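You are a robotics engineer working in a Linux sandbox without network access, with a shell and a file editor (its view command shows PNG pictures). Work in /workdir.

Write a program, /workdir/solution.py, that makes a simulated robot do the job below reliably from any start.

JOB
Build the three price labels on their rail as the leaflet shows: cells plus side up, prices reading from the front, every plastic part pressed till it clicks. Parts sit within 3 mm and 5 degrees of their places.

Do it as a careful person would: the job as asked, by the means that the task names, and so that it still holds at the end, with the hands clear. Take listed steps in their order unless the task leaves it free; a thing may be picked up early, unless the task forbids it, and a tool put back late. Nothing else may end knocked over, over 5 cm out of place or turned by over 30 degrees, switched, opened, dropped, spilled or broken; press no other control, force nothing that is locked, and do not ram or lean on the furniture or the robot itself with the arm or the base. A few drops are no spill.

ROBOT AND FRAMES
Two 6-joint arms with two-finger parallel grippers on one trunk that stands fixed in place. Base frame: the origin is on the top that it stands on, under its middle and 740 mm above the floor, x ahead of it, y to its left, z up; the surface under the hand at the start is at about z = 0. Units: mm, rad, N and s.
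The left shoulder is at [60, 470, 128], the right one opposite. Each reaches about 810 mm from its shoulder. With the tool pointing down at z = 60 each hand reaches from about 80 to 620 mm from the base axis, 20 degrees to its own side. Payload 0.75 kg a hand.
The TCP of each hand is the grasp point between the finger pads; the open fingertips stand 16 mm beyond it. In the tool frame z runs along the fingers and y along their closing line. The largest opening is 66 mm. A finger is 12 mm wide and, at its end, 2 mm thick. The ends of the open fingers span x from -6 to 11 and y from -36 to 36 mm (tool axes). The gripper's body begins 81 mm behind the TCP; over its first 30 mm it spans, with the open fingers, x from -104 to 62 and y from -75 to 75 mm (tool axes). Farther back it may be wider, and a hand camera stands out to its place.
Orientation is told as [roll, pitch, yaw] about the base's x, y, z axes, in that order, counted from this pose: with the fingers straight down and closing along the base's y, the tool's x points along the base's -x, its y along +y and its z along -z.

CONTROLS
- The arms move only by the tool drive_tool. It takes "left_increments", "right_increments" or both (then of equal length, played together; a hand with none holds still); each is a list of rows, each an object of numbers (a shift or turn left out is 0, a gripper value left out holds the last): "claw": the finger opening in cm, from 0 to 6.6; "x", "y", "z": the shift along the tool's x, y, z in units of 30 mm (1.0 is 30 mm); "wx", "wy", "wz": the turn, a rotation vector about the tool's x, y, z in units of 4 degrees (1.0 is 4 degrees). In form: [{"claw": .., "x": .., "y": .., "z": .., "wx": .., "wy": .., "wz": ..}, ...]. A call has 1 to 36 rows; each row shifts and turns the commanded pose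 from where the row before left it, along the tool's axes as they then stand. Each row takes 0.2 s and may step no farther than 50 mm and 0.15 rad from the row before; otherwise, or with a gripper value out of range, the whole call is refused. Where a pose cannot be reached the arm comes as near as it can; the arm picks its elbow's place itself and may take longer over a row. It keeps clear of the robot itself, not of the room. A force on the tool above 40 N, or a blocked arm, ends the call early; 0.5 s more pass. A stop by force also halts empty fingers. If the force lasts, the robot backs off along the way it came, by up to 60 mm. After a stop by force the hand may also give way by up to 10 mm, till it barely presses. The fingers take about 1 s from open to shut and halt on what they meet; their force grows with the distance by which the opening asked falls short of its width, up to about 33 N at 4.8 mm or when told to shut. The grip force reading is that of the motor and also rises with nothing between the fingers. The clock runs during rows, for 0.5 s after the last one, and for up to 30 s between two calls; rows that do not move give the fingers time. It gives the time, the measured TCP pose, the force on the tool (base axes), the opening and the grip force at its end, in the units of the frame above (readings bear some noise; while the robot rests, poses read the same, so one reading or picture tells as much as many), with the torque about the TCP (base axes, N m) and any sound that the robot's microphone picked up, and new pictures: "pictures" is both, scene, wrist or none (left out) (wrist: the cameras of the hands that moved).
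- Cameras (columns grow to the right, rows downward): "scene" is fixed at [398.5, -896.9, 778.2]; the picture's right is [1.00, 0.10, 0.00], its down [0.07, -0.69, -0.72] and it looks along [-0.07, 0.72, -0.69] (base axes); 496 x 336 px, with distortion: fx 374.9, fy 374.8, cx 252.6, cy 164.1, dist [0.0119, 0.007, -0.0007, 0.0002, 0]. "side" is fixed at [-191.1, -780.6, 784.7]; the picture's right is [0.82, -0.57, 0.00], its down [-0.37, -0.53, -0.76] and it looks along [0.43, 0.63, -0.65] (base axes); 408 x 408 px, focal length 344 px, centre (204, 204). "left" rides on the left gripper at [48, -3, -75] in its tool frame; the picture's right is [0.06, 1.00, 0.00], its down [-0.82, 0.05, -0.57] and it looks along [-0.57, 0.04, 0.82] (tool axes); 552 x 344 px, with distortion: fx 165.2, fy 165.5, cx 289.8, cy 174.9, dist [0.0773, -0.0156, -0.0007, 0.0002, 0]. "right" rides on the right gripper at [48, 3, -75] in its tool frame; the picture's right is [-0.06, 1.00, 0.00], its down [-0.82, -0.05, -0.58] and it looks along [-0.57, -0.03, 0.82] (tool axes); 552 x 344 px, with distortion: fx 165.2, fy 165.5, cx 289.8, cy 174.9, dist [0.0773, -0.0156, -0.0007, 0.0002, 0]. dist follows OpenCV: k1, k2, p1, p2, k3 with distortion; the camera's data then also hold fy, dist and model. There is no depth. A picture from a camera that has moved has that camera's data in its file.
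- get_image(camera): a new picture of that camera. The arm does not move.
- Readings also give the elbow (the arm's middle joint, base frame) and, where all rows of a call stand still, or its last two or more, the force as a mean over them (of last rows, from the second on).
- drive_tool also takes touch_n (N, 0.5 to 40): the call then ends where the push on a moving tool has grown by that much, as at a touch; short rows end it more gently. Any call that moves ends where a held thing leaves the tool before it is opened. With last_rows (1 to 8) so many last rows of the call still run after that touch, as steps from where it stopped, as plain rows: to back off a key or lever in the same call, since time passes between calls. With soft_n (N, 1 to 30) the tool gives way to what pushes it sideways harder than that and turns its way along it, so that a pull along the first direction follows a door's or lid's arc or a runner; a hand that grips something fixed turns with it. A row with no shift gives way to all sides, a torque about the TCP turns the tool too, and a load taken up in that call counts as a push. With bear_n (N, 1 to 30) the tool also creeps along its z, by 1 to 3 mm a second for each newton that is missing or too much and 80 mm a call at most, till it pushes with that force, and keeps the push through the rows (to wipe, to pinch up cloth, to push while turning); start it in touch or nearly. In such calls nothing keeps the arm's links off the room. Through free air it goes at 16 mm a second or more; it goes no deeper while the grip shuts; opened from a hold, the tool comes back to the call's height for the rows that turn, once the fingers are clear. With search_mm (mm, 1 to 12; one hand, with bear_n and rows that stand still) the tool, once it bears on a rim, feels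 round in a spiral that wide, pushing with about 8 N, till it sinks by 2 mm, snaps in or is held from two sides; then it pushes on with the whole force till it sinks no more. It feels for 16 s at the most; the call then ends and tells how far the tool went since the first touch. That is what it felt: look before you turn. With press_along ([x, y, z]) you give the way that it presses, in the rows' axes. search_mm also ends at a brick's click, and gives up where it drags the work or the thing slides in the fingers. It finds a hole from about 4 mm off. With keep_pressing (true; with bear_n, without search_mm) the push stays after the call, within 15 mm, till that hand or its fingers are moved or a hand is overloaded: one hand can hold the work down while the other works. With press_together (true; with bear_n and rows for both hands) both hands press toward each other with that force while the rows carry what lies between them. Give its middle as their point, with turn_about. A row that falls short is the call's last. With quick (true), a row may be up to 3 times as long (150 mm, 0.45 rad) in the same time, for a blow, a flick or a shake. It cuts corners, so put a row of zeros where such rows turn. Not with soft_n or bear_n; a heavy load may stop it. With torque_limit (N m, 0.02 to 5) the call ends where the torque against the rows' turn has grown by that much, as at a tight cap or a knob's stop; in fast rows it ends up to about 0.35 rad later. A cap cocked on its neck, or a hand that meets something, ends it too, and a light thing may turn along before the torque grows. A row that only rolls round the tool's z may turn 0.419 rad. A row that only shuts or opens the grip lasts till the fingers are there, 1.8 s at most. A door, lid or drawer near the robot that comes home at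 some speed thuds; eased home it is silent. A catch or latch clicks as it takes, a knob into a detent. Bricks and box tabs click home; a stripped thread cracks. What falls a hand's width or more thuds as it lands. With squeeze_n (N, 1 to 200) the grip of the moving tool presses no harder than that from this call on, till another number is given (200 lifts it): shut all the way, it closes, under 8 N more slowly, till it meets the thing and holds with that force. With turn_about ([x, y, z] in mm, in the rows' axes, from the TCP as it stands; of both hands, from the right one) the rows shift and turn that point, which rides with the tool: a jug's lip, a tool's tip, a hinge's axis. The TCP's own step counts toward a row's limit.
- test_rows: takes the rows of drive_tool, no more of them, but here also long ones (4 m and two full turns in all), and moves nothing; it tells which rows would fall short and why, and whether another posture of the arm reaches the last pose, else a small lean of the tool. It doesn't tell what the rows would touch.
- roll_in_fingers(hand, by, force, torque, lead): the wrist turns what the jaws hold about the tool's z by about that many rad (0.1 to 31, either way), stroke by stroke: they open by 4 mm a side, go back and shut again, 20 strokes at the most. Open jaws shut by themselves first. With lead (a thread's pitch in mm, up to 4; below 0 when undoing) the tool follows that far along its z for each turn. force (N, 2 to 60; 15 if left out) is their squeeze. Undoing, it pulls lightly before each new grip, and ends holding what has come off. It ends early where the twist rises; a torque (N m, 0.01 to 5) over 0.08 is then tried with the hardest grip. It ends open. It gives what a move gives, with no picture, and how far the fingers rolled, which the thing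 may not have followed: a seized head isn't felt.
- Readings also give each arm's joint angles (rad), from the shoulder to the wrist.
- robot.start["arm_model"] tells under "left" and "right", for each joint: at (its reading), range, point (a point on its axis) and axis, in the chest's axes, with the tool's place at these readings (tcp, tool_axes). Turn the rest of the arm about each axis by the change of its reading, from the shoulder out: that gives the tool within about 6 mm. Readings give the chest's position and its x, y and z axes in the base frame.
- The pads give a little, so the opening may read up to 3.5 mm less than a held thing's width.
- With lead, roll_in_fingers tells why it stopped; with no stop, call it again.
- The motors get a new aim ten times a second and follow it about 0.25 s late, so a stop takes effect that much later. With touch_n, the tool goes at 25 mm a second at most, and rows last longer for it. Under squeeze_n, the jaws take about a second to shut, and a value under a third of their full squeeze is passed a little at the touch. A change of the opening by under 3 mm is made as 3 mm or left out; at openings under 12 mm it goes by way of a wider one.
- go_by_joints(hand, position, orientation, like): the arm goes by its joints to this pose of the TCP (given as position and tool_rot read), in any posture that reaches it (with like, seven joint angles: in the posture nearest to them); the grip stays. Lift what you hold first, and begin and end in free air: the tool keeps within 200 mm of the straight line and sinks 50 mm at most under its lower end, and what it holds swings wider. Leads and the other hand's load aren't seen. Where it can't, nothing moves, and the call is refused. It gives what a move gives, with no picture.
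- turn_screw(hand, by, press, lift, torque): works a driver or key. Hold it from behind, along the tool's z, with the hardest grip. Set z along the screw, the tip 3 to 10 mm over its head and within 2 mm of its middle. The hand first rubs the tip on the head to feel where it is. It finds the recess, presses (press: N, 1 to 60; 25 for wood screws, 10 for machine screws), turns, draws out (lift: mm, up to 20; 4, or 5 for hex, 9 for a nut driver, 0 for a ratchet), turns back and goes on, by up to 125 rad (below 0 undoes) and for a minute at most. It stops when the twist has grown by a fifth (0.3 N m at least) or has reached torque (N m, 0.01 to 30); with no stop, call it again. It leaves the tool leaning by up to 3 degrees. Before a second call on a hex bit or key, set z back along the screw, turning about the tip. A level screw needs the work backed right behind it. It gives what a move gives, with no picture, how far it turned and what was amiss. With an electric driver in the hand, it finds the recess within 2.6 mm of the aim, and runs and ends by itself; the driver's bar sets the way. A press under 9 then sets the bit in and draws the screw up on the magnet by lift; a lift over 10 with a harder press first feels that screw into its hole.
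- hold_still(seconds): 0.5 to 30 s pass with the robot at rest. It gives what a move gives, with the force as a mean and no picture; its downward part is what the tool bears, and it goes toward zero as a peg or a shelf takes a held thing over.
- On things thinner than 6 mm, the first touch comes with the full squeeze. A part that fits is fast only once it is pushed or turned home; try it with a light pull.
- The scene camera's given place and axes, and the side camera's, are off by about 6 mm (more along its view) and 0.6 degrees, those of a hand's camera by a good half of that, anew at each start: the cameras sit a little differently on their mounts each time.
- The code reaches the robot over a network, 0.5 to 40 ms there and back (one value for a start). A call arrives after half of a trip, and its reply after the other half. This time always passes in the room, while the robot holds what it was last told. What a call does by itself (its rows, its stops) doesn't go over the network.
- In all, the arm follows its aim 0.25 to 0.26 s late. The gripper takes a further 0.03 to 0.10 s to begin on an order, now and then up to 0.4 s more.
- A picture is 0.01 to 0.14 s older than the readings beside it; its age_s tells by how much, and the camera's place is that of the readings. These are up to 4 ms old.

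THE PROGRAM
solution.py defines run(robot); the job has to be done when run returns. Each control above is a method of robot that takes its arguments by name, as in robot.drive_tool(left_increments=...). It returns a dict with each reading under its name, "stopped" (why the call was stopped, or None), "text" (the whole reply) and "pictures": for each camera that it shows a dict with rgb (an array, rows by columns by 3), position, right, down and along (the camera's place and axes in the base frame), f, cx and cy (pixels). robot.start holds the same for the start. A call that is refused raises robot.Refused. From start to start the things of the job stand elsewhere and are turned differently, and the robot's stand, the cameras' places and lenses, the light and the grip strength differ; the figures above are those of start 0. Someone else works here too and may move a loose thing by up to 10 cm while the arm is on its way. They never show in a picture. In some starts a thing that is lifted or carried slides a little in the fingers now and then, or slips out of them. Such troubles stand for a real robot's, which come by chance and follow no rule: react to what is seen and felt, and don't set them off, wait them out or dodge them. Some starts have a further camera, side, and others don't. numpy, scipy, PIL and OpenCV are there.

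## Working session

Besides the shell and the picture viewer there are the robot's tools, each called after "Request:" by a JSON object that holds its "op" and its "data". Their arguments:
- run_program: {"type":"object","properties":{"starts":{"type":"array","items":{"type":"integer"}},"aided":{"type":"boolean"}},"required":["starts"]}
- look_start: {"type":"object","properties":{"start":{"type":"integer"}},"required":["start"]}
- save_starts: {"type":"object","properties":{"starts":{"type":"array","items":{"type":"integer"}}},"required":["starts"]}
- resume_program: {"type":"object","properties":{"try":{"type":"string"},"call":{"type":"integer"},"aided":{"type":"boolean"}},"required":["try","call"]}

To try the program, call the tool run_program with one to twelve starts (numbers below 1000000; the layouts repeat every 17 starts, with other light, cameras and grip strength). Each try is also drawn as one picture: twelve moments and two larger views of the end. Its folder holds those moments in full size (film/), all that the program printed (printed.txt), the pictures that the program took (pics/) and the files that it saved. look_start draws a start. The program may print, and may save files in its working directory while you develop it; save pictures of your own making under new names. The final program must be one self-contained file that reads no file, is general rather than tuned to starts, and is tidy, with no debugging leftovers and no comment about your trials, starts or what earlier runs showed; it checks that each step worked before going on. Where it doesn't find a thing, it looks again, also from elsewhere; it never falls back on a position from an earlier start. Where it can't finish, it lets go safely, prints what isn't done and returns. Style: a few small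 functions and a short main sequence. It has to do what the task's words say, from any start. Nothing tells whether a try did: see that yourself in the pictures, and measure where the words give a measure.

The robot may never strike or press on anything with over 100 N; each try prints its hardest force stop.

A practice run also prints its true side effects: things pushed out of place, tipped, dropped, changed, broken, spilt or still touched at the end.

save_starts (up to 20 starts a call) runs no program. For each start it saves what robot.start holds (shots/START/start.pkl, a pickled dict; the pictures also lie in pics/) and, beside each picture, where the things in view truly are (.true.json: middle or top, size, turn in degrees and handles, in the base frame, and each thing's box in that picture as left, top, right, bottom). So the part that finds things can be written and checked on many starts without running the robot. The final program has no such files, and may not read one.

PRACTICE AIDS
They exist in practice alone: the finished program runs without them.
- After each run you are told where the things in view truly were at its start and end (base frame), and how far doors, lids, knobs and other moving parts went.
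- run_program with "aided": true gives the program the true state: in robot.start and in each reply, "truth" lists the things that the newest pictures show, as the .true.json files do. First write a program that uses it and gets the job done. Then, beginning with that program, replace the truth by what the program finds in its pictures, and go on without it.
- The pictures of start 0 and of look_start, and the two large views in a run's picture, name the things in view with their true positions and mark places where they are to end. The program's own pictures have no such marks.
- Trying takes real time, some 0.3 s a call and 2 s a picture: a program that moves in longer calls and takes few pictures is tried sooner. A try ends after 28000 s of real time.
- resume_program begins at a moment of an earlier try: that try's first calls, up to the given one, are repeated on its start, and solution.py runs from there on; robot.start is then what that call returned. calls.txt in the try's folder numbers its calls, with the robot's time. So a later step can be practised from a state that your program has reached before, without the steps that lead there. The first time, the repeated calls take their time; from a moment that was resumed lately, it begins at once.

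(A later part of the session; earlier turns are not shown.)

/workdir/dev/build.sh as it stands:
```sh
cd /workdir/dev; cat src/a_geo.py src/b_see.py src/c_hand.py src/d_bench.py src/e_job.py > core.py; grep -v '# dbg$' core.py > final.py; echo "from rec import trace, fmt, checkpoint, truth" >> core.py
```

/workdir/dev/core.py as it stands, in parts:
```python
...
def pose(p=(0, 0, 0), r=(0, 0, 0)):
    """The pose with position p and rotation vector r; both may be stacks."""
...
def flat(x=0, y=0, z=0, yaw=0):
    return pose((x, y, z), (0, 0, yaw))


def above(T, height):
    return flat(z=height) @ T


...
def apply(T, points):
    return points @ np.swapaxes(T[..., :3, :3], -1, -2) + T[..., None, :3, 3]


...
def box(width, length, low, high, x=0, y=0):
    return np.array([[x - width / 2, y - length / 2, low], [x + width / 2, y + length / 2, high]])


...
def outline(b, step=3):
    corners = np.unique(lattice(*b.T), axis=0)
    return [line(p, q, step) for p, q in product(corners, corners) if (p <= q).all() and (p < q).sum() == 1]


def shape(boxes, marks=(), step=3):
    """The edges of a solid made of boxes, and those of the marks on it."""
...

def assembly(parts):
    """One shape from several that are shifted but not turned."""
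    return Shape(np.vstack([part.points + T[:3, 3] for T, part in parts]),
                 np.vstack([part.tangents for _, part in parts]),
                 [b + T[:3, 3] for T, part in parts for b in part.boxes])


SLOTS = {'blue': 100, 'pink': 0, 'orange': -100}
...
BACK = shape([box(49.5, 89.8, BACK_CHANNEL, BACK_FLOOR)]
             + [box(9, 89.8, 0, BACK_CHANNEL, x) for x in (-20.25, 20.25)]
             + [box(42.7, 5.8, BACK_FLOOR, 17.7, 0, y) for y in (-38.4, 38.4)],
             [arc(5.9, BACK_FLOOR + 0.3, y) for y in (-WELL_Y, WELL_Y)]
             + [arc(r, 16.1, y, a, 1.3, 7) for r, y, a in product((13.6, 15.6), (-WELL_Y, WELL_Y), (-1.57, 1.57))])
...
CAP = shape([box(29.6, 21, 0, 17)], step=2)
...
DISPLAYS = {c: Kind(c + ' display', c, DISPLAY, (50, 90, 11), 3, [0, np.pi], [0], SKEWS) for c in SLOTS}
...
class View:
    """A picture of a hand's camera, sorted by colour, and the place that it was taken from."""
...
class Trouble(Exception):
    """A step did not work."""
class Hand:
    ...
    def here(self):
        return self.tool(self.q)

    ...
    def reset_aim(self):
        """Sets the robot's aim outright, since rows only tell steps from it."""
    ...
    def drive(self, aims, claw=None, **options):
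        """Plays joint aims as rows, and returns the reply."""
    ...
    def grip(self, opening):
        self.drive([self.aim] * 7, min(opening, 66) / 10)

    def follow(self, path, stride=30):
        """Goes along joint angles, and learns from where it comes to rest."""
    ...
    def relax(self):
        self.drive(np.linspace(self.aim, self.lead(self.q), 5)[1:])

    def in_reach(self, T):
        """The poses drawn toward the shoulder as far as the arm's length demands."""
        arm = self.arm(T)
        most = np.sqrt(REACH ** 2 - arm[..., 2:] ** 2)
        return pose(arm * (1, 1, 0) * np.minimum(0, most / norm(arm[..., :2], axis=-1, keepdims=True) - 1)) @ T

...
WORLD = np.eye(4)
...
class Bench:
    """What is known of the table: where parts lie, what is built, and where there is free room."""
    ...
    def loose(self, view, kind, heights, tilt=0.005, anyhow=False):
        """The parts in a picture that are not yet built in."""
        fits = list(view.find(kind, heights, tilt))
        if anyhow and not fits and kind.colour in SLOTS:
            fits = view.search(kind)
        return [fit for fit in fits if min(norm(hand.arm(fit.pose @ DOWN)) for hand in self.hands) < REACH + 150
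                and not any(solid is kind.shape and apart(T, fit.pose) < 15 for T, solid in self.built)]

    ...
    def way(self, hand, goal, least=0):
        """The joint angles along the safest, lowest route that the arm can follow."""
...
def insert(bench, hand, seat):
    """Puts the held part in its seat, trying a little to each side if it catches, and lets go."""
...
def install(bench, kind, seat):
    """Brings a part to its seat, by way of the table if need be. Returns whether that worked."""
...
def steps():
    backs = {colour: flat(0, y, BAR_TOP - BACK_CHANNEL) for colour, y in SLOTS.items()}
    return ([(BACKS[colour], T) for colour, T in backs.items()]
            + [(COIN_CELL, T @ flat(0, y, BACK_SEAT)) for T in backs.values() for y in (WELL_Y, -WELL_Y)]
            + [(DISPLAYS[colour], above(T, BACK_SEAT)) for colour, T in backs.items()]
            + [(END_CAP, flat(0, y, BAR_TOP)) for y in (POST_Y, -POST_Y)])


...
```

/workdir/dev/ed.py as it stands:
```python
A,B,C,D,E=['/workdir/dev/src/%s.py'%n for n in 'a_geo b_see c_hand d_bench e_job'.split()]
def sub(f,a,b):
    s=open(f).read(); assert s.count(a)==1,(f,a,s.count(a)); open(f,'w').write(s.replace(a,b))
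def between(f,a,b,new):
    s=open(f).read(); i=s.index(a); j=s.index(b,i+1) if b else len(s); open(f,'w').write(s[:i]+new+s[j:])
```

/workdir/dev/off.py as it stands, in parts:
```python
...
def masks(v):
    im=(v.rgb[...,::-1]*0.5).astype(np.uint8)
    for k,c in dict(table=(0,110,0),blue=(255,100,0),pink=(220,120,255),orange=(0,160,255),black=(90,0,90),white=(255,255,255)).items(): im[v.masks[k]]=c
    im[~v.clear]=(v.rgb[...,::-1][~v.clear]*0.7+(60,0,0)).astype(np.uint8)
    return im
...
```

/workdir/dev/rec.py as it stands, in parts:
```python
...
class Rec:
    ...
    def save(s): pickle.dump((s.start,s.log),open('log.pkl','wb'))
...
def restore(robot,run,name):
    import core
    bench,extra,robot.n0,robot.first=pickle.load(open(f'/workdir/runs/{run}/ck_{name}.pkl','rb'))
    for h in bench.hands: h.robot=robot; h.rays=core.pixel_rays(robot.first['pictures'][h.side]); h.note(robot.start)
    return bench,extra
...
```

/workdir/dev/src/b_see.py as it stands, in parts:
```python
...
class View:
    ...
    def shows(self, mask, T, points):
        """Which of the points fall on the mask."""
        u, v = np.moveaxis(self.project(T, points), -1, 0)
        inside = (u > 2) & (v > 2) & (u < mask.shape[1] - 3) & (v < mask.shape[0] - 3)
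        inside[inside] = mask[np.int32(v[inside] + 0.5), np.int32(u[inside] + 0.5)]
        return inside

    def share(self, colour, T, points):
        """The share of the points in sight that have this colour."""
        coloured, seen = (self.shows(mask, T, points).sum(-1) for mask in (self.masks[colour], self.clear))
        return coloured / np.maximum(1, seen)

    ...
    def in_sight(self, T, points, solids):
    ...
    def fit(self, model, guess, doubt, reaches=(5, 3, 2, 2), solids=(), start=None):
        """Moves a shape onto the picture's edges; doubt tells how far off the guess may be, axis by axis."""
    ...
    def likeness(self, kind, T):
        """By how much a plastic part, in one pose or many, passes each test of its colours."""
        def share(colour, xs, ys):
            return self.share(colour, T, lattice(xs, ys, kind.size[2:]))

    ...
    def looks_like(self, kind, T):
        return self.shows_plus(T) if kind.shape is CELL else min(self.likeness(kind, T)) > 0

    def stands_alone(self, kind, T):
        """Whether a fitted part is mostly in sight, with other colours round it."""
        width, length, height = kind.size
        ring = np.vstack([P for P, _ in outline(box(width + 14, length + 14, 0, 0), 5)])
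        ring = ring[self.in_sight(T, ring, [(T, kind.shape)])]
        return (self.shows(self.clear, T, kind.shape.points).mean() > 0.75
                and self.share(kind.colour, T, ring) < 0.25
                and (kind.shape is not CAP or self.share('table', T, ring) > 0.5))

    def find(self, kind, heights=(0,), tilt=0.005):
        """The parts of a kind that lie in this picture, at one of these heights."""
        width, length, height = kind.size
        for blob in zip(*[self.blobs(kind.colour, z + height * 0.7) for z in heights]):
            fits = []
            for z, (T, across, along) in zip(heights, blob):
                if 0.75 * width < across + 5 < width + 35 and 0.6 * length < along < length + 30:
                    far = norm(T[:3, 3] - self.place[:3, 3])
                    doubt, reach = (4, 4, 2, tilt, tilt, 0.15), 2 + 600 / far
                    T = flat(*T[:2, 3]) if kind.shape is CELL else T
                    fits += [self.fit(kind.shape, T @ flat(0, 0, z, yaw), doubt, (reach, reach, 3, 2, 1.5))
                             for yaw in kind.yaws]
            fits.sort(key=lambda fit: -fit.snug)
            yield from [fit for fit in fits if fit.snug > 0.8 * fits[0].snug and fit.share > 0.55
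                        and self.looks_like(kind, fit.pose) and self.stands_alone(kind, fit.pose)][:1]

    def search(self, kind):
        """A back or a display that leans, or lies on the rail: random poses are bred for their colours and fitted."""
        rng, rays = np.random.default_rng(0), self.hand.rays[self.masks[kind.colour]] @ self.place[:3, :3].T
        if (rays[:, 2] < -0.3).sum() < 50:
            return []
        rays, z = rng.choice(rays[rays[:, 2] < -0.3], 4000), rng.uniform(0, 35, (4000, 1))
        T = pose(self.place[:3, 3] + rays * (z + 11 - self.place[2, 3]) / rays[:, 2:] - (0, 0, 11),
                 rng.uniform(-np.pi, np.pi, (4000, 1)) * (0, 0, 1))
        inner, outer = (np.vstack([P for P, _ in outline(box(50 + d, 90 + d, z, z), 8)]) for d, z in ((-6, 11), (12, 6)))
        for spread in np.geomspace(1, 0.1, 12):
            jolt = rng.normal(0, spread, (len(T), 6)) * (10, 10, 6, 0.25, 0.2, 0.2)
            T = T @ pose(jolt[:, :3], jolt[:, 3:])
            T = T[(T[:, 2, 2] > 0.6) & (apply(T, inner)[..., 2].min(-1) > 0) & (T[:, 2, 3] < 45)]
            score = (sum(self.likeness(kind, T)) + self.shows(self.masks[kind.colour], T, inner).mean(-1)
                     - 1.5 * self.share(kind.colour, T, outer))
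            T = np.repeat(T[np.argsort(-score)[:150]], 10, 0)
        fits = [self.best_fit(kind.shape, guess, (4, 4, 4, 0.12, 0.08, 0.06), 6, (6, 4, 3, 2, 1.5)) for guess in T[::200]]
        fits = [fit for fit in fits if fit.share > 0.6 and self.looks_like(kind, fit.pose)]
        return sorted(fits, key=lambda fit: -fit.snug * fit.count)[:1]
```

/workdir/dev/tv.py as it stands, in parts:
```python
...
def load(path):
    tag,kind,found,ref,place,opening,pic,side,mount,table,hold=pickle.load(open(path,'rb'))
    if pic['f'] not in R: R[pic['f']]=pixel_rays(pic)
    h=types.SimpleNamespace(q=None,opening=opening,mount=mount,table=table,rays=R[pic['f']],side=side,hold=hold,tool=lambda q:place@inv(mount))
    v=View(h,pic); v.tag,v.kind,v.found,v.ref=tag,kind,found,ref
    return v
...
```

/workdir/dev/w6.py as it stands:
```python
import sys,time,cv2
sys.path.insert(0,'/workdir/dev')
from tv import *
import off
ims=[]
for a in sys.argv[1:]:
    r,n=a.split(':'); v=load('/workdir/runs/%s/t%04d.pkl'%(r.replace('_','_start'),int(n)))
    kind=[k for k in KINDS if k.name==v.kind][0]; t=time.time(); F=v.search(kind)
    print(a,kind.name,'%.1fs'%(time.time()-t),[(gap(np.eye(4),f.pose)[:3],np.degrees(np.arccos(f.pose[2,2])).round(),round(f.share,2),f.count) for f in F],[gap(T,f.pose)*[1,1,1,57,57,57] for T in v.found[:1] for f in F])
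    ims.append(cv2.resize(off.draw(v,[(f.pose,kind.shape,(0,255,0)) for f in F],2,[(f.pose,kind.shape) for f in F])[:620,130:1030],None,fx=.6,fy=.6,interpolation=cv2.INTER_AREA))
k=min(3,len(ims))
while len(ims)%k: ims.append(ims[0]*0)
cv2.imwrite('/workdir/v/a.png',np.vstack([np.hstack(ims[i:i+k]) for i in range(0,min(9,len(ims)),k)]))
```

View /workdir/v/a.png

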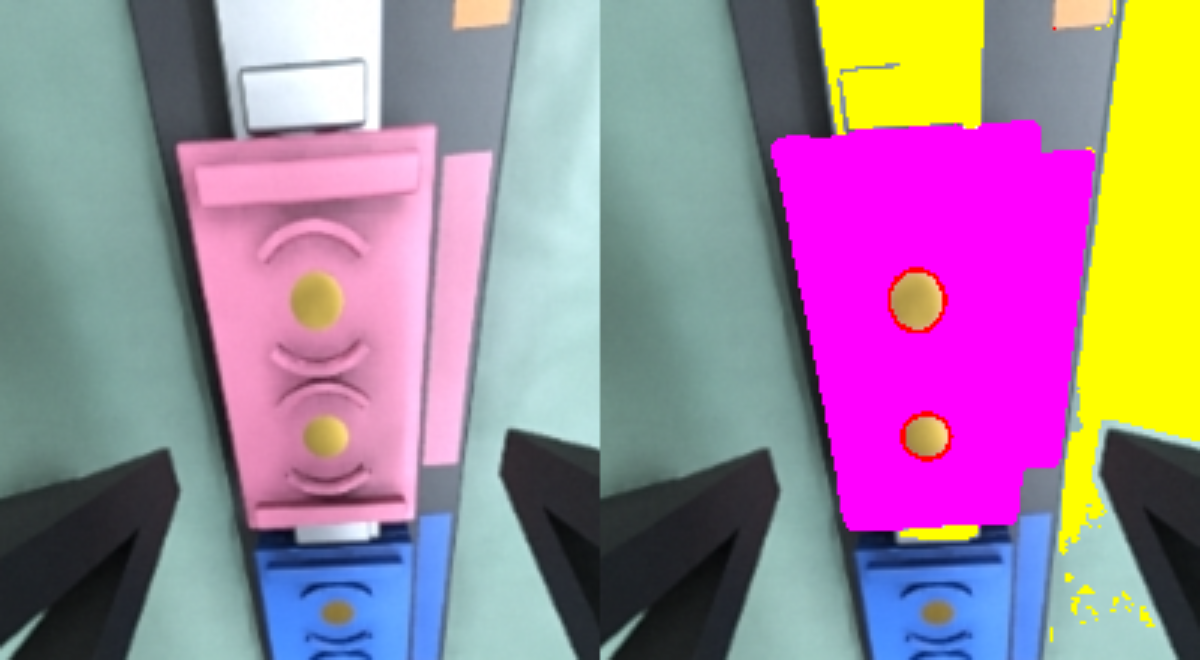

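```bash
cd /workdir/dev && cat > /tmp/e.py <<'E'
import sys; sys.path.insert(0,'/workdir/dev')
from ed import *
between(B,"    def search(","",'''    def search(self, kind):
        """A back or a display that leans, or lies on the rail: random poses are bred till they match the picture."""
        rng, rays = np.random.default_rng(0), self.hand.rays[self.masks[kind.colour]] @ self.place[:3, :3].T
        if (rays[:, 2] < -0.3).sum() < 50:
            return []
        rays, z = rng.choice(rays[rays[:, 2] < -0.3], 4000), rng.uniform(0, 35, (4000, 1))
        T = pose(self.place[:3, 3] + rays * (z + 11 - self.place[2, 3]) / rays[:, 2:] - (0, 0, 11),
                 rng.uniform(-np.pi, np.pi, (4000, 1)) * (0, 0, 1))
        inner, outer = (np.vstack([P for P, _ in outline(box(50 + d, 90 + d, z, z), 8)]) for d, z in ((-6, 11), (12, 6)))
        lines = cv2.dilate(cv2.Canny(self.pic['rgb'], 40, 80), np.ones((3, 3), np.uint8)) > 0
        top, fits = kind.shape.points[kind.shape.points[:, 2] > 10][::2], []
        for spread in np.geomspace(1, 0.15, 12):
            jolt = rng.normal(0, spread, (len(T), 6)) * (10, 10, 6, 0.25, 0.2, 0.2)
            T = T @ pose(jolt[:, :3], jolt[:, 3:])
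            T = T[(T[:, 2, 2] > 0.6) & (apply(T, inner)[..., 2].min(-1) > 0) & (T[:, 2, 3] < 45)]
            score = (sum(self.likeness(kind, T)) + self.shows(self.masks[kind.colour], T, inner).mean(-1)
                     - self.share(kind.colour, T, outer) + 2 * self.shows(lines, T, top).mean(-1))
            T = np.repeat(T[np.argsort(-score)[:200]], 10, 0)
            fits += [self.fit(kind.shape, guess, (5, 5, 5, 0.2, 0.2, 0.1), (6, 4, 3, 2, 1.5)) for guess in T[:40:10]]
        fits = [fit for fit in fits if fit.share > 0.65 and self.looks_like(kind, fit.pose)]
        return sorted(fits, key=lambda fit: -fit.snug * fit.count)[:1]
''')
E
python /tmp/e.py && sh build.sh && python w6.py 038_36:249 035_52:1008 035_52:975 038_36:156 038_36:148 038_36:92 $(grep -E "seat r|seat l" ../runs/038_start27/out.txt | sed 's/ *#\([0-9]*\).*/038_27:\1/' | sed -n '1,3p;10,12p') $(grep -E "seat r|seat l" ../runs/038_start53/out.txt | sed 's/ *#\([0-9]*\).*/038_53:\1/' | sed -n '1,3p;10,12p') | sed 's/np.float64//g; s/np.int64//g; s/array//g'
```

```text
038_36:249 pink back 1.1s [(([ 0.1 ,  0.4 , 15.75]), (0.0), (0.93), (259))] []
035_52:1008 pink display 0.9s [(([ -7.26, -67.32,  28.24]), (45.0), (0.72), (83))] []
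035_52:975 pink display 1.0s [(([ 214.64, -235.11,   -1.79]), (2.0), (1.0), (182))] [([ 0.22, -0.15, -0.77, -0.05, -1.53,  0.03])]
038_36:156 pink back 1.1s [(([ 32.3 , 293.45,  -1.35]), (0.0), (0.93), (220))] [([-0.03, -0.37, -0.5 , -0.24,  0.16, -0.06])]
038_36:148 blue back 1.1s [(([ 0.13, 98.97, 13.98]), (1.0), (0.91), (265))] [([-0.02, -0.11, -0.19, -0.2 ,  0.14, -0.02])]
038_36:92 blue back 1.1s [(([-77.42, 361.93,  -1.91]), (2.0), (0.9), (276))] [([ -0.04,  -1.07,  -1.7 ,   0.96,   3.12, 178.76])]
038_27:137 blue back 1.2s [(([ 0.2 , 99.54, 13.83]), (1.0), (0.95), (263))] [([-0.02,  0.07, -0.17,  0.3 ,  0.03, -0.1 ])]
038_27:262 pink back 1.0s [(([ 0.14, -0.11, 14.64]), (0.0), (0.9), (262))] [([-0.  , -0.08,  0.11, -0.11, -0.02,  0.05])]
038_27:318 orange back 1.2s [(([ -0.01, -99.88,  14.04]), (0.0), (0.95), (264))] [([  0.02,  -0.  ,  -0.13,  -0.15,   0.12, 179.07])]
038_27:869 blue display 1.0s [(([  0.11, 100.07,  27.52]), (2.0), (0.98), (178))] [([ 0.27, -0.  , -0.07, -0.16, -1.83,  0.01])]
038_27:931 pink display 1.0s [(([ 0.2 , -0.08, 28.25]), (0.0), (0.94), (192))] [([-0.03, -0.1 ,  0.22, -0.18,  0.07, -0.02])]
038_27:984 orange display 1.0s [(([  0.38, -99.82,  27.6 ]), (2.0), (0.99), (181))] [([ 0.23,  0.03,  0.01,  0.16, -1.53,  0.03])]
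038_53:135 blue back 1.2s [(([ 0.22, 99.8 , 14.02]), (0.0), (0.87), (251))] [([ 0.02, -0.11, -0.17, -0.19, -0.1 ,  0.01])]
038_53:198 pink back 1.1s [(([ 0.1 ,  0.06, 14.73]), (0.0), (0.86), (248))] [([   0.01,   -0.01,    0.03,    0.03,   -0.01, -179.06])]
038_53:249 orange back 1.2s [(([  0.12, -99.89,  14.46]), (0.0), (0.93), (259))] [([ 0.  ,  0.  ,  0.  , -0.01, -0.01,  0.  ])]
038_53:1080 blue display 1.0s [(([  0.52, 100.49,  27.12]), (4.0), (0.97), (177))] [([ 0.49,  0.18, -0.48,  1.08, -2.89,  0.1 ])]
038_53:1137 pink display 1.0s [(([ 0.18, -0.09, 27.58]), (2.0), (0.99), (180))] [([ 0.2 , -0.02,  0.09,  0.11, -1.38,  0.  ])]
038_53:1202 orange display 0.9s [(([   0.49, -100.01,   27.51]), (3.0), (0.97), (197))] [([ 0.32, -0.18,  0.02, -0.81, -2.15, -0.03])]
```

```bash
cd /workdir/dev && cat > /tmp/e.py <<'E'
import sys; sys.path.insert(0,'/workdir/dev')
from ed import *
between(B,"    def search(","",'''    def breed(self, kind, rays):
        """Poses for a back or a display along some rays: random ones at first, then ever more like the picture."""
        rng = np.random.default_rng(0)
        rays, z = rng.choice(rays, 3000), rng.uniform(0, 35, (3000, 1))
        T = pose(self.place[:3, 3] + rays * (z + 11 - self.place[2, 3]) / rays[:, 2:] - (0, 0, 11),
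                 rng.uniform(-np.pi, np.pi, (3000, 1)) * (0, 0, 1))
        inner, outer, top = ring(kind, -3, 11), ring(kind, 6, 6), kind.shape.points[kind.shape.points[:, 2] > 10][::2]
        lines = cv2.dilate(cv2.Canny(self.pic['rgb'], 40, 80), np.ones((3, 3), np.uint8)) > 0
        for spread in np.geomspace(1, 0.15, 12):
            jolt = rng.normal(0, spread, (len(T), 6)) * (10, 10, 6, 0.25, 0.2, 0.2)
            T = T @ pose(jolt[:, :3], jolt[:, 3:])
            score = (sum(self.likeness(kind, T)) + self.shows(self.masks[kind.colour], T, inner).mean(-1)
                     - self.share(kind.colour, T, outer) + 1.5 * self.shows(lines, T, top).mean(-1)
                     - 9 * ((T[:, 2, 2] < 0.6) | (T[:, 2, 3] > 45) | (apply(T, inner)[..., 2].min(-1) < 0)))
            T = np.repeat(T[np.argsort(-score)[:150]], 10, 0)
            yield from T[:30:10]

    def search(self, kind):
        """A back or a display that leans or lies on the rail, from the largest patches of its colour."""
        rays = self.hand.rays @ self.place[:3, :3].T
        patches = ndimage.label(self.masks[kind.colour] & (rays[..., 2] < -0.3))[0]
        sizes = np.bincount(patches.ravel())[1:]
        fits = [self.fit(kind.shape, guess, (5, 5, 5, 0.2, 0.2, 0.1), (6, 4, 3, 2, 1.5))
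                for i in np.argsort(-sizes)[:3] if sizes[i] > 80 for guess in self.breed(kind, rays[patches == i + 1])]
        fits = [fit for fit in fits if fit.share > 0.76 and self.looks_like(kind, fit.pose)]
        return sorted(fits, key=lambda fit: -fit.snug * fit.count)[:1]
''')
between(B,"        width, length, height = kind.size\n        ring = np.vstack","    def find(",'''        around = ring(kind, 7, 0)
        around = around[self.in_sight(T, around, [(T, kind.shape)])]
        return (self.shows(self.clear, T, kind.shape.points).mean() > 0.75
                and self.share(kind.colour, T, around) < 0.25
                and (kind.shape is not CAP or self.share('table', T, around) > 0.5))

''')
sub(A,"def assembly(parts):",'''def ring(kind, margin, z):
    """Points round a part."""
    return np.vstack([P for P, _ in outline(box(*np.add(kind.size[:2], 2 * margin), z, z), 5)])


def assembly(parts):''')
E
python /tmp/e.py && sh build.sh && python w6.py 038_36:249 035_52:1008 035_52:975 038_36:156 038_36:148  $(grep -E "seat r|seat l" ../runs/038_start27/out.txt | sed 's/ *#\([0-9]*\).*/038_27:\1/' | sed -n '2,3p;11,12p')  | sed 's/np.float64//g; s/np.int64//g; s/array//g'
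cat > w7.py <<'E'
# false positives: search for displays in views where they are absent or elsewhere
import sys,glob
sys.path.insert(0,'/workdir/dev')
from tv import *
for run in sys.argv[1:]:
  for p in sorted(glob.glob(f'/workdir/runs/{run}/t*_seat.jpg'))[2:9:2]:
    v=load(p.replace('_seat.jpg','.pkl'))
    print(p[-26:],[(c,np.round(f.pose[:3,3]).tolist(),round(float(f.share),2),int(f.count)) for c,k in DISPLAYS.items() for f in v.search(k)])
E
python w7.py 038_start27 038_start53 038_start24
```

```text
038_36:249 pink back 1.0s [(([ 0.12,  0.4 , 15.76]), (0.0), (0.93), (259))] []
035_52:1008 pink display 1.6s [(([  25.15, -175.84,   15.76]), (44.0), (0.9), (143))] []
035_52:975 pink display 0.8s [(([ 214.69, -235.11,   -1.69]), (2.0), (1.0), (182))] [([ 0.27, -0.14, -0.67, -0.01, -1.91,  0.03])]
038_36:156 pink back 0.9s [(([ 32.32, 293.46,  -1.35]), (0.0), (0.93), (220))] [([ -0.01,  -0.37,  -0.49,   0.05,   0.42, 179.02])]
038_36:148 blue back 1.7s [(([ 0.13, 99.  , 14.02]), (0.0), (0.91), (264))] [([-0.02, -0.08, -0.14, -0.16,  0.13, -0.02])]
038_27:262 pink back 1.8s [(([ 0.15, -0.18, 14.54]), (0.0), (0.9), (261))] [([  -0.01,   -0.01,    0.02,   -0.05,   -0.03, -179.04])]
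038_27:318 orange back 0.9s [(([  0.02, -99.9 ,  14.02]), (0.0), (0.95), (264))] [([  -0.02,    0.01,   -0.15,   -0.18,    0.02, -179.06])]
038_27:931 pink display 1.8s [(([ 0.23, -0.05, 28.2 ]), (0.0), (0.95), (193))] [([-0.01, -0.07,  0.17, -0.13, -0.04, -0.02])]
038_27:984 orange display 0.9s [(([  0.32, -99.82,  27.58]), (1.0), (0.99), (181))] [([ 0.17,  0.02, -0.01,  0.14, -1.11,  0.03])]
038_start27/t0318_seat.jpg []
038_start27/t0477_seat.jpg [('pink', [12.0, -314.0, 2.0], 0.94, 222)]
038_start27/t0661_seat.jpg []
038_start27/t0819_seat.jpg []
038_start53/t0249_seat.jpg []
038_start53/t0674_seat.jpg [('orange', [277.0, 119.0, 11.0], 0.83, 80)]
038_start53/t0842_seat.jpg []
038_start53/t1025_seat.jpg [('pink', [-36.0, -289.0, 22.0], 0.81, 17)]
038_start24/t0379_seat.jpg [('blue', [86.0, -185.0, 22.0], 0.94, 76), ('pink', [-4.0, -291.0, 0.0], 0.99, 234)]
038_start24/t0557_seat.jpg [('orange', [145.0, 102.0, 42.0], 0.87, 71)]
038_start24/t0745_seat.jpg []
038_start24/t0892_seat.jpg [('pink', [186.0, 150.0, 32.0], 0.82, 32), ('orange', [152.0, -62.0, 25.0], 0.85, 40)]
```

```bash
cd /workdir && python - <<'E'
import sys; sys.path.insert(0,'/workdir/dev')
from ed import *
sub(B,"if fit.share > 0.76 and self.looks_like","if fit.share > 0.76 and fit.count > 100 and self.looks_like")
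E
sh dev/build.sh
cat > solution.py <<'E'
import sys; sys.path.insert(0,'/workdir/dev')
import pickle, numpy as np
import core
from core import *
from rec import *
def run(robot):
    R=Rec(robot); bench=restore(R,'035_start52','s10')[0]; R.n0=1000
    for h in bench.hands: h.bias=np.zeros(6)
    hand=bench.active=bench.hands[1]; hand.reset_aim()
    bench.leads['pink display']=[flat(*hand.here()[:2,3])]
    print(install(bench,*steps()[10]))
    R.save()
E
```

```text
(no output)
```

Request:
{"op": "resume_program", "data": {"try": "035_start52", "call": 1000, "aided": true}}

```text
start 52: the program ran to its end; ended at 1302 s after 98 calls; force stops 0; side effects: none; picture: runs/039_start52/film.png
truly, at the start (base frame, mm): coin cell middle [199.0, 108.0, 19.0], turned -90.0 degrees; coin cell middle [200.0, 52.0, 19.0], turned -65.0 degrees; coin cell middle [200.0, -4.0, 19.0], turned -65.0 degrees; coin cell middle [200.0, -60.0, 19.0], turned -40.0 degrees; coin cell middle [200.0, -116.0, 19.0], turned -40.0 degrees; coin cell middle [201.0, -172.0, 19.0], turned -15.0 degrees; blue label back middle [435.0, 27.0, 9.0], turned -2.0 degrees; blue price display middle [209.0, -318.0, 6.0], turned 90.0 degrees; pink label back middle [255.0, 272.0, 9.0], turned -89.0 degrees; pink price display middle [545.0, -296.0, 6.0], turned -91.0 degrees; orange label back middle [444.0, 263.0, 9.0], turned -71.0 degrees; orange price display middle [312.0, -375.0, 6.0], turned 64.0 degrees; black end cap middle [465.0, 100.0, 9.0], turned 73.0 degrees; black end cap middle [253.0, -197.0, 9.0], turned -11.0 degrees; cell holder middle [200.0, -32.0, 8.0], turned -90.0 degrees; price rail leaflet middle [623.0, 20.0, 133.0], turned -93.0 degrees
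truly, at the end (base frame, mm): coin cell middle [330.0, 56.0, 31.0], turned -90.0 degrees; coin cell middle [330.0, 24.0, 31.0], turned -65.0 degrees; coin cell middle [330.0, -44.0, 31.0], turned -64.0 degrees; coin cell middle [330.0, -76.0, 31.0], turned -38.0 degrees; coin cell middle [330.0, -144.0, 31.0], turned -39.0 degrees; coin cell middle [330.0, -177.0, 31.0], turned -14.0 degrees; blue label back middle [330.0, 40.0, 24.0], turned -90.0 degrees; blue price display middle [330.0, 40.0, 34.0], turned -90.0 degrees; pink label back middle [330.0, -60.0, 24.0], turned -90.0 degrees; pink price display middle [330.0, -60.0, 34.0], turned -90.0 degrees; orange label back middle [330.0, -160.0, 24.0], turned -90.0 degrees; orange price display middle [312.0, -375.0, 6.0], turned 64.0 degrees; black end cap middle [465.0, 100.0, 9.0], turned 73.0 degrees; black end cap middle [253.0, -197.0, 9.0], turned -11.0 degrees; cell holder middle [200.0, -32.0, 8.0], turned -90.0 degrees; purple spout cap middle [285.0, 485.0, 7.0], turned -90.0 degrees
3 False
  #1009 sight r 1 [ 20.38 -39.95  16.58   8.38  43.41 -20.79] 0.43/87 w65.3  rail [-0.31 -0.02 -0.39  0.09  0.15  0.06] 0.86/1167
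pink display: it is not as it was last seen
  plan pink display right [0. 0.] [0. 0.] seat 0.4
  untracked [  1.7    0.04   1.16  -0.25 -43.96   0.42] 0.54 False
  #1017 sight r 1 [  1.09   0.09  14.7   -0.54 -51.34   0.08] 0.54/110 w65.3  rail [-0.37 -0.46 -0.79 -0.11 -0.14  0.03] 0.82/1221
pink display: it is not as it was last seen
  plan pink display right [ 0.   -0.15] [0. 0.] seat 0.8
  untracked [-4.5  -0.5   0.36  0.55  7.34 -0.58] 0.44 False
  #1025 sight r 1 [-12.56   0.48  -9.12   0.37  51.49  -0.19] 0.44/90 w65.3  rail [-0.09 -0.21 -0.21 -0.02  0.05  0.07] 0.83/548
pink display: it is not as it was last seen
  plan pink display right [3.14 0.  ] [0. 0.] seat 1.1
  untracked [ -2.85   0.97  -1.99   0.25 -43.99  -0.06] 0.57 False
  #1033 sight r 1 [  3.46   1.31  -6.86   1.54 -13.27   0.18] 0.57/107 w65.3  norail 0.62/249
pink display: it is not as it was last seen
  plan pink display right [0.   0.15] [0. 0.] seat 3.7
  untracked [ -0.84  -1.76  -0.49  -1.36 -30.74   0.42] 0.51 False
  #1042 sight r 1 [-2.04 -1.12  7.31 -1.41 13.63 -0.14] 0.51/104 w65.3  rail [ 0.02 -0.34  0.15  0.01 -0.1   0.09] 0.80/1255
pink display: it is not as it was last seen
  plan pink display right [3.14 0.15] [0. 0.] seat 1.7
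  untracked [  2.67   9.62   2.74   0.09 -44.61  -0.02] 0.41 True
  #1051 sight r 1 [ 1.85 -0.34 -2.4  -4.11 -7.01 -0.72] 0.41/73 w65.3  rail [-0.52  0.97  0.22  0.04  0.13  0.28] 0.67/301
  untracked [ -0.59  -0.02   4.11   4.41 -36.94  -1.13] 0.53 False
  #1053 sight r 1 [-1.64 -0.01  3.67  4.41  6.29  0.65] 0.53/113 w65.3  rail [-0.03  0.05 -0.14  0.1   0.14 -0.14] 0.69/279
  down 0 [ 1.25 -2.7  -3.55  0.8   0.21  0.06] [-0.8, -2.3, 12.1]
  #1068 hold r 1 [-0.27 -0.06 -0.55  0.04  0.04 -1.03] 0.92/156 w49.2  norail 0.78/95
  #1072 hold r 1 [ 0.11 -0.01  0.17  0.68 -0.42 -0.11] 0.96/163 w49.2  rail [-0.24  1.17  0.12 -0.07  0.22 -0.06] 0.88/412
  #1075 hold r 1 [ 0.04 -0.   -0.35 -0.54 -0.24 -0.04] 0.89/150 w49.2  rail [-0.05 -0.14 -0.1  -0.07  0.05  0.17] 0.88/511
  lowered 2.5 [-0.38 -0.5   2.49 -0.9   0.07 -0.25] [-2.4, -2.4, 0.3]
   #1093 drive_tool heard: snap
  pressed True [-0.15 -0.   -0.61 -0.91  0.16 -0.11] [2.0, 3.1, 15.1]
  #1098 seat r 1 [ 0.04 -0.06 -0.05 -0.13 -0.57 -0.09] 0.96/174 w66.0  rail [ 0.12  0.22  0.06  0.13 -0.13  0.06] 0.92/675
  TRUTH [330.0, -60.0, 34.0] -90.0 0 [28.0, 39.0]
True
```

```bash
cd /workdir && python - <<'E'
import sys; sys.path.insert(0,'/workdir/dev')
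from ed import *
sub(D,"""        fits = list(view.find(kind, heights, tilt))
        if anyhow and not fits and kind.colour in SLOTS:
            fits = view.search(kind)
""","""        fits = anyhow and kind.colour in SLOTS and view.search(kind) or view.find(kind, heights, tilt)
""")
E
sh dev/build.sh; cat > dev/drop.py <<'E'
"""dev only: drops parts on purpose, to test the recovery"""
import sys,numpy as np
sys.path.insert(0,'/workdir/dev')
import core,stub
from core import *
def go(robot,p=0.6,lo=0.45,**kw):
    rng=np.random.default_rng(int(abs(robot.start['left_position'][0]*10)+abs(robot.start['right_position'][1]*1000)))
    insert0,install0=core.insert,core.install; armed=[False]
    def insert(bench,hand,seat):
        if armed[0]:
            armed[0]=False; hand.fix=WORLD; hand.reset_aim()
            path=bench.way(hand,hand.in_reach(above(seat@hand.hold,28)))
            j=int(3+rng.uniform(lo,1.1)*24); hand.follow(path[:j]); hand.grip(66); hand.grip(0)
            r=hand.drive([hand.aim],pictures='wrist'); nm=hand.load.name.split(); pp=r[hand.side+'_position']
            t=[x for x in r.get('truth',[]) if nm[0] in x['name'] and nm[-1] in x['name'] and 'holder' not in x['name']]
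            x=min(t,key=lambda x:np.hypot(x['centre'][0]-pp[0],x['centre'][1]-pp[1]),default=None)
            print('DROP',hand.load.name,j,np.round((hand.here()@inv(hand.hold))[:3,3]),x and (x['centre'],x['tilt']))
            raise Trouble('dropped on purpose')
        return insert0(bench,hand,seat)
    def install(bench,kind,seat):
        armed[0]=rng.random()<p; n=bench.surveys
        survey0=bench.survey
        ok=install0(bench,kind,seat); print('RESULT',kind.name,ok,'surveys',bench.surveys-n)
        return ok or kind.shape is not BACK
    core.insert,core.install=insert,install
    survey0=Bench.survey
    def survey(self,wanted):
        self.count=getattr(self,'count',{}); k=(wanted.name,len(self.built)); self.count[k]=self.count.get(k,0)+1
        if self.count[k]>2: raise Trouble('no more surveys')
        return survey0(self,wanted)
    Bench.survey=survey
    stub.go(robot,**kw)
E
cat > solution.py <<'E'
import sys; sys.path.insert(0,'/workdir/dev'); import drop
def run(robot): drop.go(robot)
E
```

```text
(no output)
```

Request:
{"op": "run_program", "data": {"starts": [36,29,0,1,4,20], "aided": true}}

```text
start 36: the program ran to its end; ended at 587 s after 452 calls; force stops 1, the hardest at 40 N; side effects: pegs post is still touched; picture: runs/040_start36/film.png
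truly, at the start (base frame, mm): coin cell middle [125.0, -101.0, 19.0], turned -79.0 degrees; coin cell middle [136.0, -156.0, 19.0], turned -54.0 degrees; coin cell middle [147.0, -211.0, 19.0], turned -54.0 degrees; coin cell middle [158.0, -266.0, 19.0], turned -29.0 degrees; coin cell middle [169.0, -321.0, 19.0], turned -29.0 degrees; coin cell middle [180.0, -376.0, 19.0], turned -4.0 degrees; blue label back middle [201.0, 203.0, 9.0], turned -55.0 degrees; blue price display middle [368.0, -348.0, 6.0], turned 103.0 degrees; pink label back middle [312.0, 135.0, 9.0], turned 96.0 degrees; pink price display middle [236.0, -508.0, 6.0], turned -105.0 degrees; orange label back middle [122.0, 28.0, 9.0], turned 92.0 degrees; orange price display middle [468.0, -468.0, 6.0], turned -128.0 degrees; black end cap middle [379.0, -105.0, 9.0], turned -77.0 degrees; black end cap middle [380.0, -226.0, 9.0], turned 38.0 degrees; purple banded wipes roll middle [340.0, 475.0, 51.0], turned 50.0 degrees; green banded wipes roll middle [340.0, 385.0, 51.0], turned -90.0 degrees
truly, at the end (base frame, mm): 
end cpu 88 ['orange back: dropped on purpose', 'orange back: it is not as it was last seen', 'orange back: it was not found', 'orange back: it is not as it was last seen', 'orange back: it is not as it was last seen', 'orange back: stopped in row 3 (right hand): the force on the tool pass', 'orange back: no more surveys', 'orange back: no more surveys']

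start 29: the program ran to its end; ended at 234 s after 188 calls; force stops 0; side effects: none; picture: runs/040_start29/film.png
truly, at the start (base frame, mm): coin cell middle [157.0, 71.0, 19.0], turned -102.0 degrees; coin cell middle [146.0, 16.0, 19.0], turned -77.0 degrees; coin cell middle [134.0, -39.0, 19.0], turned -77.0 degrees; coin cell middle [123.0, -93.0, 19.0], turned -52.0 degrees; coin cell middle [112.0, -148.0, 19.0], turned -52.0 degrees; coin cell middle [100.0, -203.0, 19.0], turned -27.0 degrees; blue label back middle [336.0, -77.0, 9.0], turned -75.0 degrees; blue price display middle [355.0, -459.0, 6.0], turned 13.0 degrees; pink label back middle [185.0, 186.0, 9.0], turned -146.0 degrees; pink price display middle [346.0, -351.0, 6.0], turned 8.0 degrees; orange label back middle [293.0, 283.0, 9.0], turned -94.0 degrees; orange price display middle [360.0, -218.0, 6.0], turned 0.0 degrees; black end cap middle [174.0, 291.0, 9.0], turned 174.0 degrees; black end cap middle [186.0, -514.0, 9.0], turned -37.0 degrees; price rail leaflet middle [529.0, -123.0, 133.0], turned -89.0 degrees; cell holder middle [129.0, -66.0, 8.0], turned -102.0 degrees
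truly, at the end (base frame, mm): coin cell middle [157.0, 71.0, 19.0], turned -102.0 degrees; coin cell middle [146.0, 16.0, 19.0], turned -77.0 degrees; coin cell middle [107.0, -44.0, 8.0], turned -60.0 degrees; coin cell middle [90.0, -83.0, 3.0], turned -55.0 degrees; coin cell middle [112.0, -148.0, 19.0], turned -52.0 degrees; coin cell middle [100.0, -203.0, 19.0], turned -27.0 degrees; blue label back middle [160.0, -62.0, 15.0], turned -96.0 degrees; blue price display middle [355.0, -459.0, 6.0], turned 13.0 degrees; pink label back middle [185.0, 186.0, 9.0], turned -146.0 degrees; pink price display middle [346.0, -351.0, 6.0], turned 8.0 degrees; orange label back middle [293.0, 283.0, 9.0], turned -94.0 degrees; orange price display middle [360.0, -218.0, 6.0], turned 0.0 degrees; black end cap middle [174.0, 291.0, 9.0], turned 174.0 degrees; black end cap middle [186.0, -514.0, 9.0], turned -37.0 degrees; green banded wipes roll middle [290.0, 435.0, 51.0], turned -90.0 degrees; purple banded wipes roll middle [290.0, 525.0, 51.0], turned 50.0 degrees
end cpu 30 ['blue back: dropped on purpose', 'blue back: it is not as it was last seen', 'blue back: it was not found', 'blue back: no more surveys', 'blue back: no more surveys', 'blue back: no more surveys', 'blue back: no more surveys', 'blue back: no more surveys']

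start 0: the program ran to its end; ended at 3743 s after 3266 calls; force stops 0; side effects: none; picture: runs/040_start0/film.png
truly, at the start (base frame, mm): coin cell middle [250.0, 18.0, 19.0], turned -94.0 degrees; coin cell middle [247.0, -38.0, 19.0], turned -69.0 degrees; coin cell middle [243.0, -94.0, 19.0], turned -69.0 degrees; coin cell middle [240.0, -150.0, 19.0], turned -44.0 degrees; coin cell middle [236.0, -206.0, 19.0], turned -44.0 degrees; coin cell middle [233.0, -262.0, 19.0], turned -19.0 degrees; blue label back middle [129.0, 102.0, 9.0], turned -127.0 degrees; blue price display middle [547.0, -460.0, 6.0], turned -169.0 degrees; pink label back middle [452.0, 68.0, 9.0], turned 15.0 degrees; pink price display middle [462.0, -181.0, 6.0], turned -144.0 degrees; orange label back middle [259.0, 148.0, 9.0], turned 112.0 degrees; orange price display middle [293.0, -373.0, 6.0], turned 179.0 degrees; black end cap middle [433.0, 222.0, 9.0], turned 145.0 degrees; black end cap middle [438.0, -302.0, 9.0], turned -175.0 degrees; cell holder middle [241.0, -122.0, 8.0], turned -94.0 degrees; price rail leaflet middle [630.0, -122.0, 133.0], turned -90.0 degrees
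truly, at the end (base frame, mm): coin cell middle [330.0, -26.0, 31.0], turned 33.0 degrees; coin cell middle [330.0, -94.0, 31.0], turned -70.0 degrees; coin cell middle [270.0, -125.0, 3.0], turned -136.0 degrees; coin cell middle [330.0, -126.0, 31.0], turned -116.0 degrees; blue label back middle [330.0, -10.0, 24.0], turned -90.0 degrees; blue price display middle [330.0, -10.0, 35.0], turned -90.0 degrees; pink label back middle [330.0, -110.0, 24.0], turned -90.0 degrees; pink price display middle [263.0, -152.0, 16.0], turned -90.0 degrees; orange label back middle [330.0, -210.0, 24.0], turned 90.0 degrees; orange price display middle [330.0, -210.0, 34.0], turned -90.0 degrees; black end cap middle [330.0, 59.0, 31.0], turned 90.0 degrees; black end cap middle [330.0, -279.0, 31.0], turned -90.0 degrees; purple spout cap middle [285.0, 435.0, 7.0], turned -90.0 degrees; green banded wipes roll middle [390.0, 435.0, 51.0], turned -90.0 degrees; yellow spout cap middle [285.0, 525.0, 7.0], turned -90.0 degrees; purple banded wipes roll middle [390.0, 525.0, 51.0], turned 50.0 degrees
end cpu 237 ['blue back: dropped on purpose', 'blue back: it is not as it was last seen', 'orange back: dropped on purpose', 'orange back: it is not as it was last seen', 'orange back: it is not as it was last seen', 'orange back: it is not held well', 'orange back: it is not as it was last seen', 'orange back: it is not as it was last seen']

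start 1: the program ran to its end; ended at 2402 s after 2078 calls; force stops 0; side effects: none; picture: runs/040_start1/film.png
truly, at the start (base frame, mm): coin cell middle [199.0, 108.0, 19.0], turned -90.0 degrees; coin cell middle [200.0, 52.0, 19.0], turned -65.0 degrees; coin cell middle [200.0, -4.0, 19.0], turned -65.0 degrees; coin cell middle [200.0, -60.0, 19.0], turned -40.0 degrees; coin cell middle [200.0, -116.0, 19.0], turned -40.0 degrees; coin cell middle [201.0, -172.0, 19.0], turned -15.0 degrees; blue label back middle [435.0, 27.0, 9.0], turned -2.0 degrees; blue price display middle [209.0, -318.0, 6.0], turned 90.0 degrees; pink label back middle [255.0, 272.0, 9.0], turned -89.0 degrees; pink price display middle [545.0, -296.0, 6.0], turned -91.0 degrees; orange label back middle [444.0, 263.0, 9.0], turned -71.0 degrees; orange price display middle [312.0, -375.0, 6.0], turned 64.0 degrees; black end cap middle [465.0, 100.0, 9.0], turned 73.0 degrees; black end cap middle [253.0, -197.0, 9.0], turned -11.0 degrees; cell holder middle [200.0, -32.0, 8.0], turned -90.0 degrees; price rail leaflet middle [623.0, 20.0, 133.0], turned -93.0 degrees
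truly, at the end (base frame, mm): coin cell middle [330.0, -44.0, 31.0], turned 98.0 degrees; coin cell middle [330.0, 57.0, 31.0], turned -42.0 degrees; coin cell middle [278.0, -75.0, 8.0], turned 72.0 degrees; coin cell middle [330.0, 24.0, 31.0], turned 139.0 degrees; coin cell middle [261.0, -74.0, 3.0], turned 3.0 degrees; coin cell middle [330.0, -76.0, 31.0], turned 8.0 degrees; blue label back middle [330.0, 40.0, 24.0], turned -90.0 degrees; blue price display middle [330.0, 40.0, 34.0], turned -90.0 degrees; pink label back middle [330.0, -60.0, 24.0], turned -90.0 degrees; pink price display middle [330.0, -60.0, 34.0], turned -90.0 degrees; orange label back middle [330.0, -160.0, 24.0], turned -90.0 degrees; orange price display middle [330.0, -160.0, 34.0], turned -90.0 degrees; black end cap middle [330.0, 109.0, 31.0], turned 90.0 degrees; black end cap middle [168.0, -204.0, 9.0], turned 94.0 degrees; purple spout cap middle [285.0, 485.0, 7.0], turned -90.0 degrees; green banded wipes roll middle [390.0, 485.0, 51.0], turned -90.0 degrees
end cpu 112 ['cell: dropped on purpose', 'cell: it is not as it was last seen', 'cell: dropped on purpose', 'cell: it is not as it was last seen', 'cell: it does not go in', 'cell: stopped in row 4 (left hand): the held thing left the tool; the ', 'cell: it does not go in', 'cell: it does not go in']

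start 4: the program ran to its end; ended at 952 s after 705 calls; force stops 0; side effects: none; picture: runs/040_start4/film.png
truly, at the start (base frame, mm): coin cell middle [259.0, 179.0, 19.0], turned -100.0 degrees; coin cell middle [249.0, 124.0, 19.0], turned -75.0 degrees; coin cell middle [239.0, 69.0, 19.0], turned -75.0 degrees; coin cell middle [229.0, 14.0, 19.0], turned -50.0 degrees; coin cell middle [219.0, -41.0, 19.0], turned -50.0 degrees; coin cell middle [209.0, -96.0, 19.0], turned -25.0 degrees; blue label back middle [443.0, 346.0, 9.0], turned -53.0 degrees; blue price display middle [447.0, -71.0, 6.0], turned 30.0 degrees; pink label back middle [146.0, 330.0, 9.0], turned 86.0 degrees; pink price display middle [228.0, -244.0, 6.0], turned 124.0 degrees; orange label back middle [452.0, 55.0, 9.0], turned -112.0 degrees; orange price display middle [339.0, -259.0, 6.0], turned -71.0 degrees; black end cap middle [275.0, 361.0, 9.0], turned -140.0 degrees; black end cap middle [599.0, -205.0, 9.0], turned 172.0 degrees; cell holder middle [234.0, 42.0, 8.0], turned -100.0 degrees; price rail leaflet middle [618.0, 109.0, 133.0], turned -88.0 degrees
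truly, at the end (base frame, mm): coin cell middle [256.0, 178.0, 19.0], turned -96.0 degrees; coin cell middle [258.0, 100.0, 11.0], turned -72.0 degrees; coin cell middle [255.0, 76.0, 15.0], turned -55.0 degrees; coin cell middle [238.0, 11.0, 19.0], turned -46.0 degrees; coin cell middle [232.0, -45.0, 19.0], turned -46.0 degrees; coin cell middle [226.0, -100.0, 19.0], turned -21.0 degrees; blue label back middle [330.0, 140.0, 24.0], turned 90.0 degrees; blue price display middle [447.0, -71.0, 6.0], turned 30.0 degrees; pink label back middle [330.0, 40.0, 24.0], turned -90.0 degrees; pink price display middle [228.0, -244.0, 6.0], turned 124.0 degrees; orange label back middle [289.0, 107.0, 24.0], turned -91.0 degrees; orange price display middle [339.0, -259.0, 6.0], turned -71.0 degrees; black end cap middle [275.0, 361.0, 9.0], turned -140.0 degrees; black end cap middle [599.0, -205.0, 9.0], turned 172.0 degrees; purple spout cap middle [285.0, 585.0, 7.0], turned -90.0 degrees; green banded wipes roll middle [390.0, 585.0, 51.0], turned -90.0 degrees
end cpu 151 ['pink back: the fingers do not get down beside it', 'pink back: dropped on purpose', 'pink back: it is not as it was last seen', 'pink back: there is no room for the fingers', 'pink back: stopped in row 8 (left hand): the held thing left the tool;', 'pink back: there is no room for the fingers', 'orange back: dropped on purpose', 'orange back: it is not as it was last seen']

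start 20: the program ran to its end; ended at 11985 s after 11083 calls; force stops 0; side effects: none; picture: runs/040_start20/film.png
truly, at the start (base frame, mm): coin cell middle [168.0, 28.0, 19.0], turned -91.0 degrees; coin cell middle [167.0, -28.0, 19.0], turned -66.0 degrees; coin cell middle [167.0, -84.0, 19.0], turned -66.0 degrees; coin cell middle [166.0, -140.0, 19.0], turned -41.0 degrees; coin cell middle [166.0, -196.0, 19.0], turned -41.0 degrees; coin cell middle [165.0, -252.0, 19.0], turned -16.0 degrees; blue label back middle [374.0, 264.0, 9.0], turned -170.0 degrees; blue price display middle [415.0, -212.0, 6.0], turned 79.0 degrees; pink label back middle [384.0, 19.0, 9.0], turned 131.0 degrees; pink price display middle [69.0, -304.0, 6.0], turned -134.0 degrees; orange label back middle [157.0, 299.0, 9.0], turned 20.0 degrees; orange price display middle [323.0, -441.0, 6.0], turned 7.0 degrees; black end cap middle [419.0, 113.0, 9.0], turned 86.0 degrees; black end cap middle [443.0, -377.0, 9.0], turned 22.0 degrees; cell holder middle [167.0, -112.0, 8.0], turned -91.0 degrees; price rail leaflet middle [574.0, -41.0, 133.0], turned -89.0 degrees
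truly, at the end (base frame, mm): coin cell middle [202.0, 39.0, 3.0], turned -84.0 degrees; coin cell middle [280.0, 57.0, 31.0], turned -42.0 degrees; coin cell middle [280.0, 24.0, 31.0], turned 127.0 degrees; coin cell middle [278.0, 24.0, 36.0], turned 129.0 degrees; coin cell middle [212.0, -100.0, 3.0], turned 177.0 degrees; coin cell middle [212.0, -150.0, 3.0], turned -98.0 degrees; blue label back middle [280.0, 40.0, 24.0], turned 90.0 degrees; blue price display middle [180.0, 116.0, 6.0], turned -90.0 degrees; pink label back middle [280.0, -60.0, 24.0], turned 90.0 degrees; pink price display middle [82.0, -134.0, 6.0], turned -90.0 degrees; orange label back middle [280.0, -160.0, 24.0], turned -90.0 degrees; orange price display middle [280.0, -160.0, 34.0], turned -90.0 degrees; black end cap middle [277.0, 153.0, 9.0], turned -85.0 degrees; black end cap middle [280.0, 109.0, 31.0], turned 90.0 degrees; green banded wipes roll middle [340.0, 485.0, 51.0], turned -90.0 degrees; purple banded wipes roll middle [340.0, 575.0, 51.0], turned 50.0 degrees
end cpu 406 ['pink back: dropped on purpose', 'pink back: it is not as it was last seen', 'orange back: dropped on purpose', 'orange back: it is not as it was last seen', 'cell: dropped on purpose', 'cell: it is not as it was last seen', 'cell: dropped on purpose', 'cell: it is not as it was last seen']
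```

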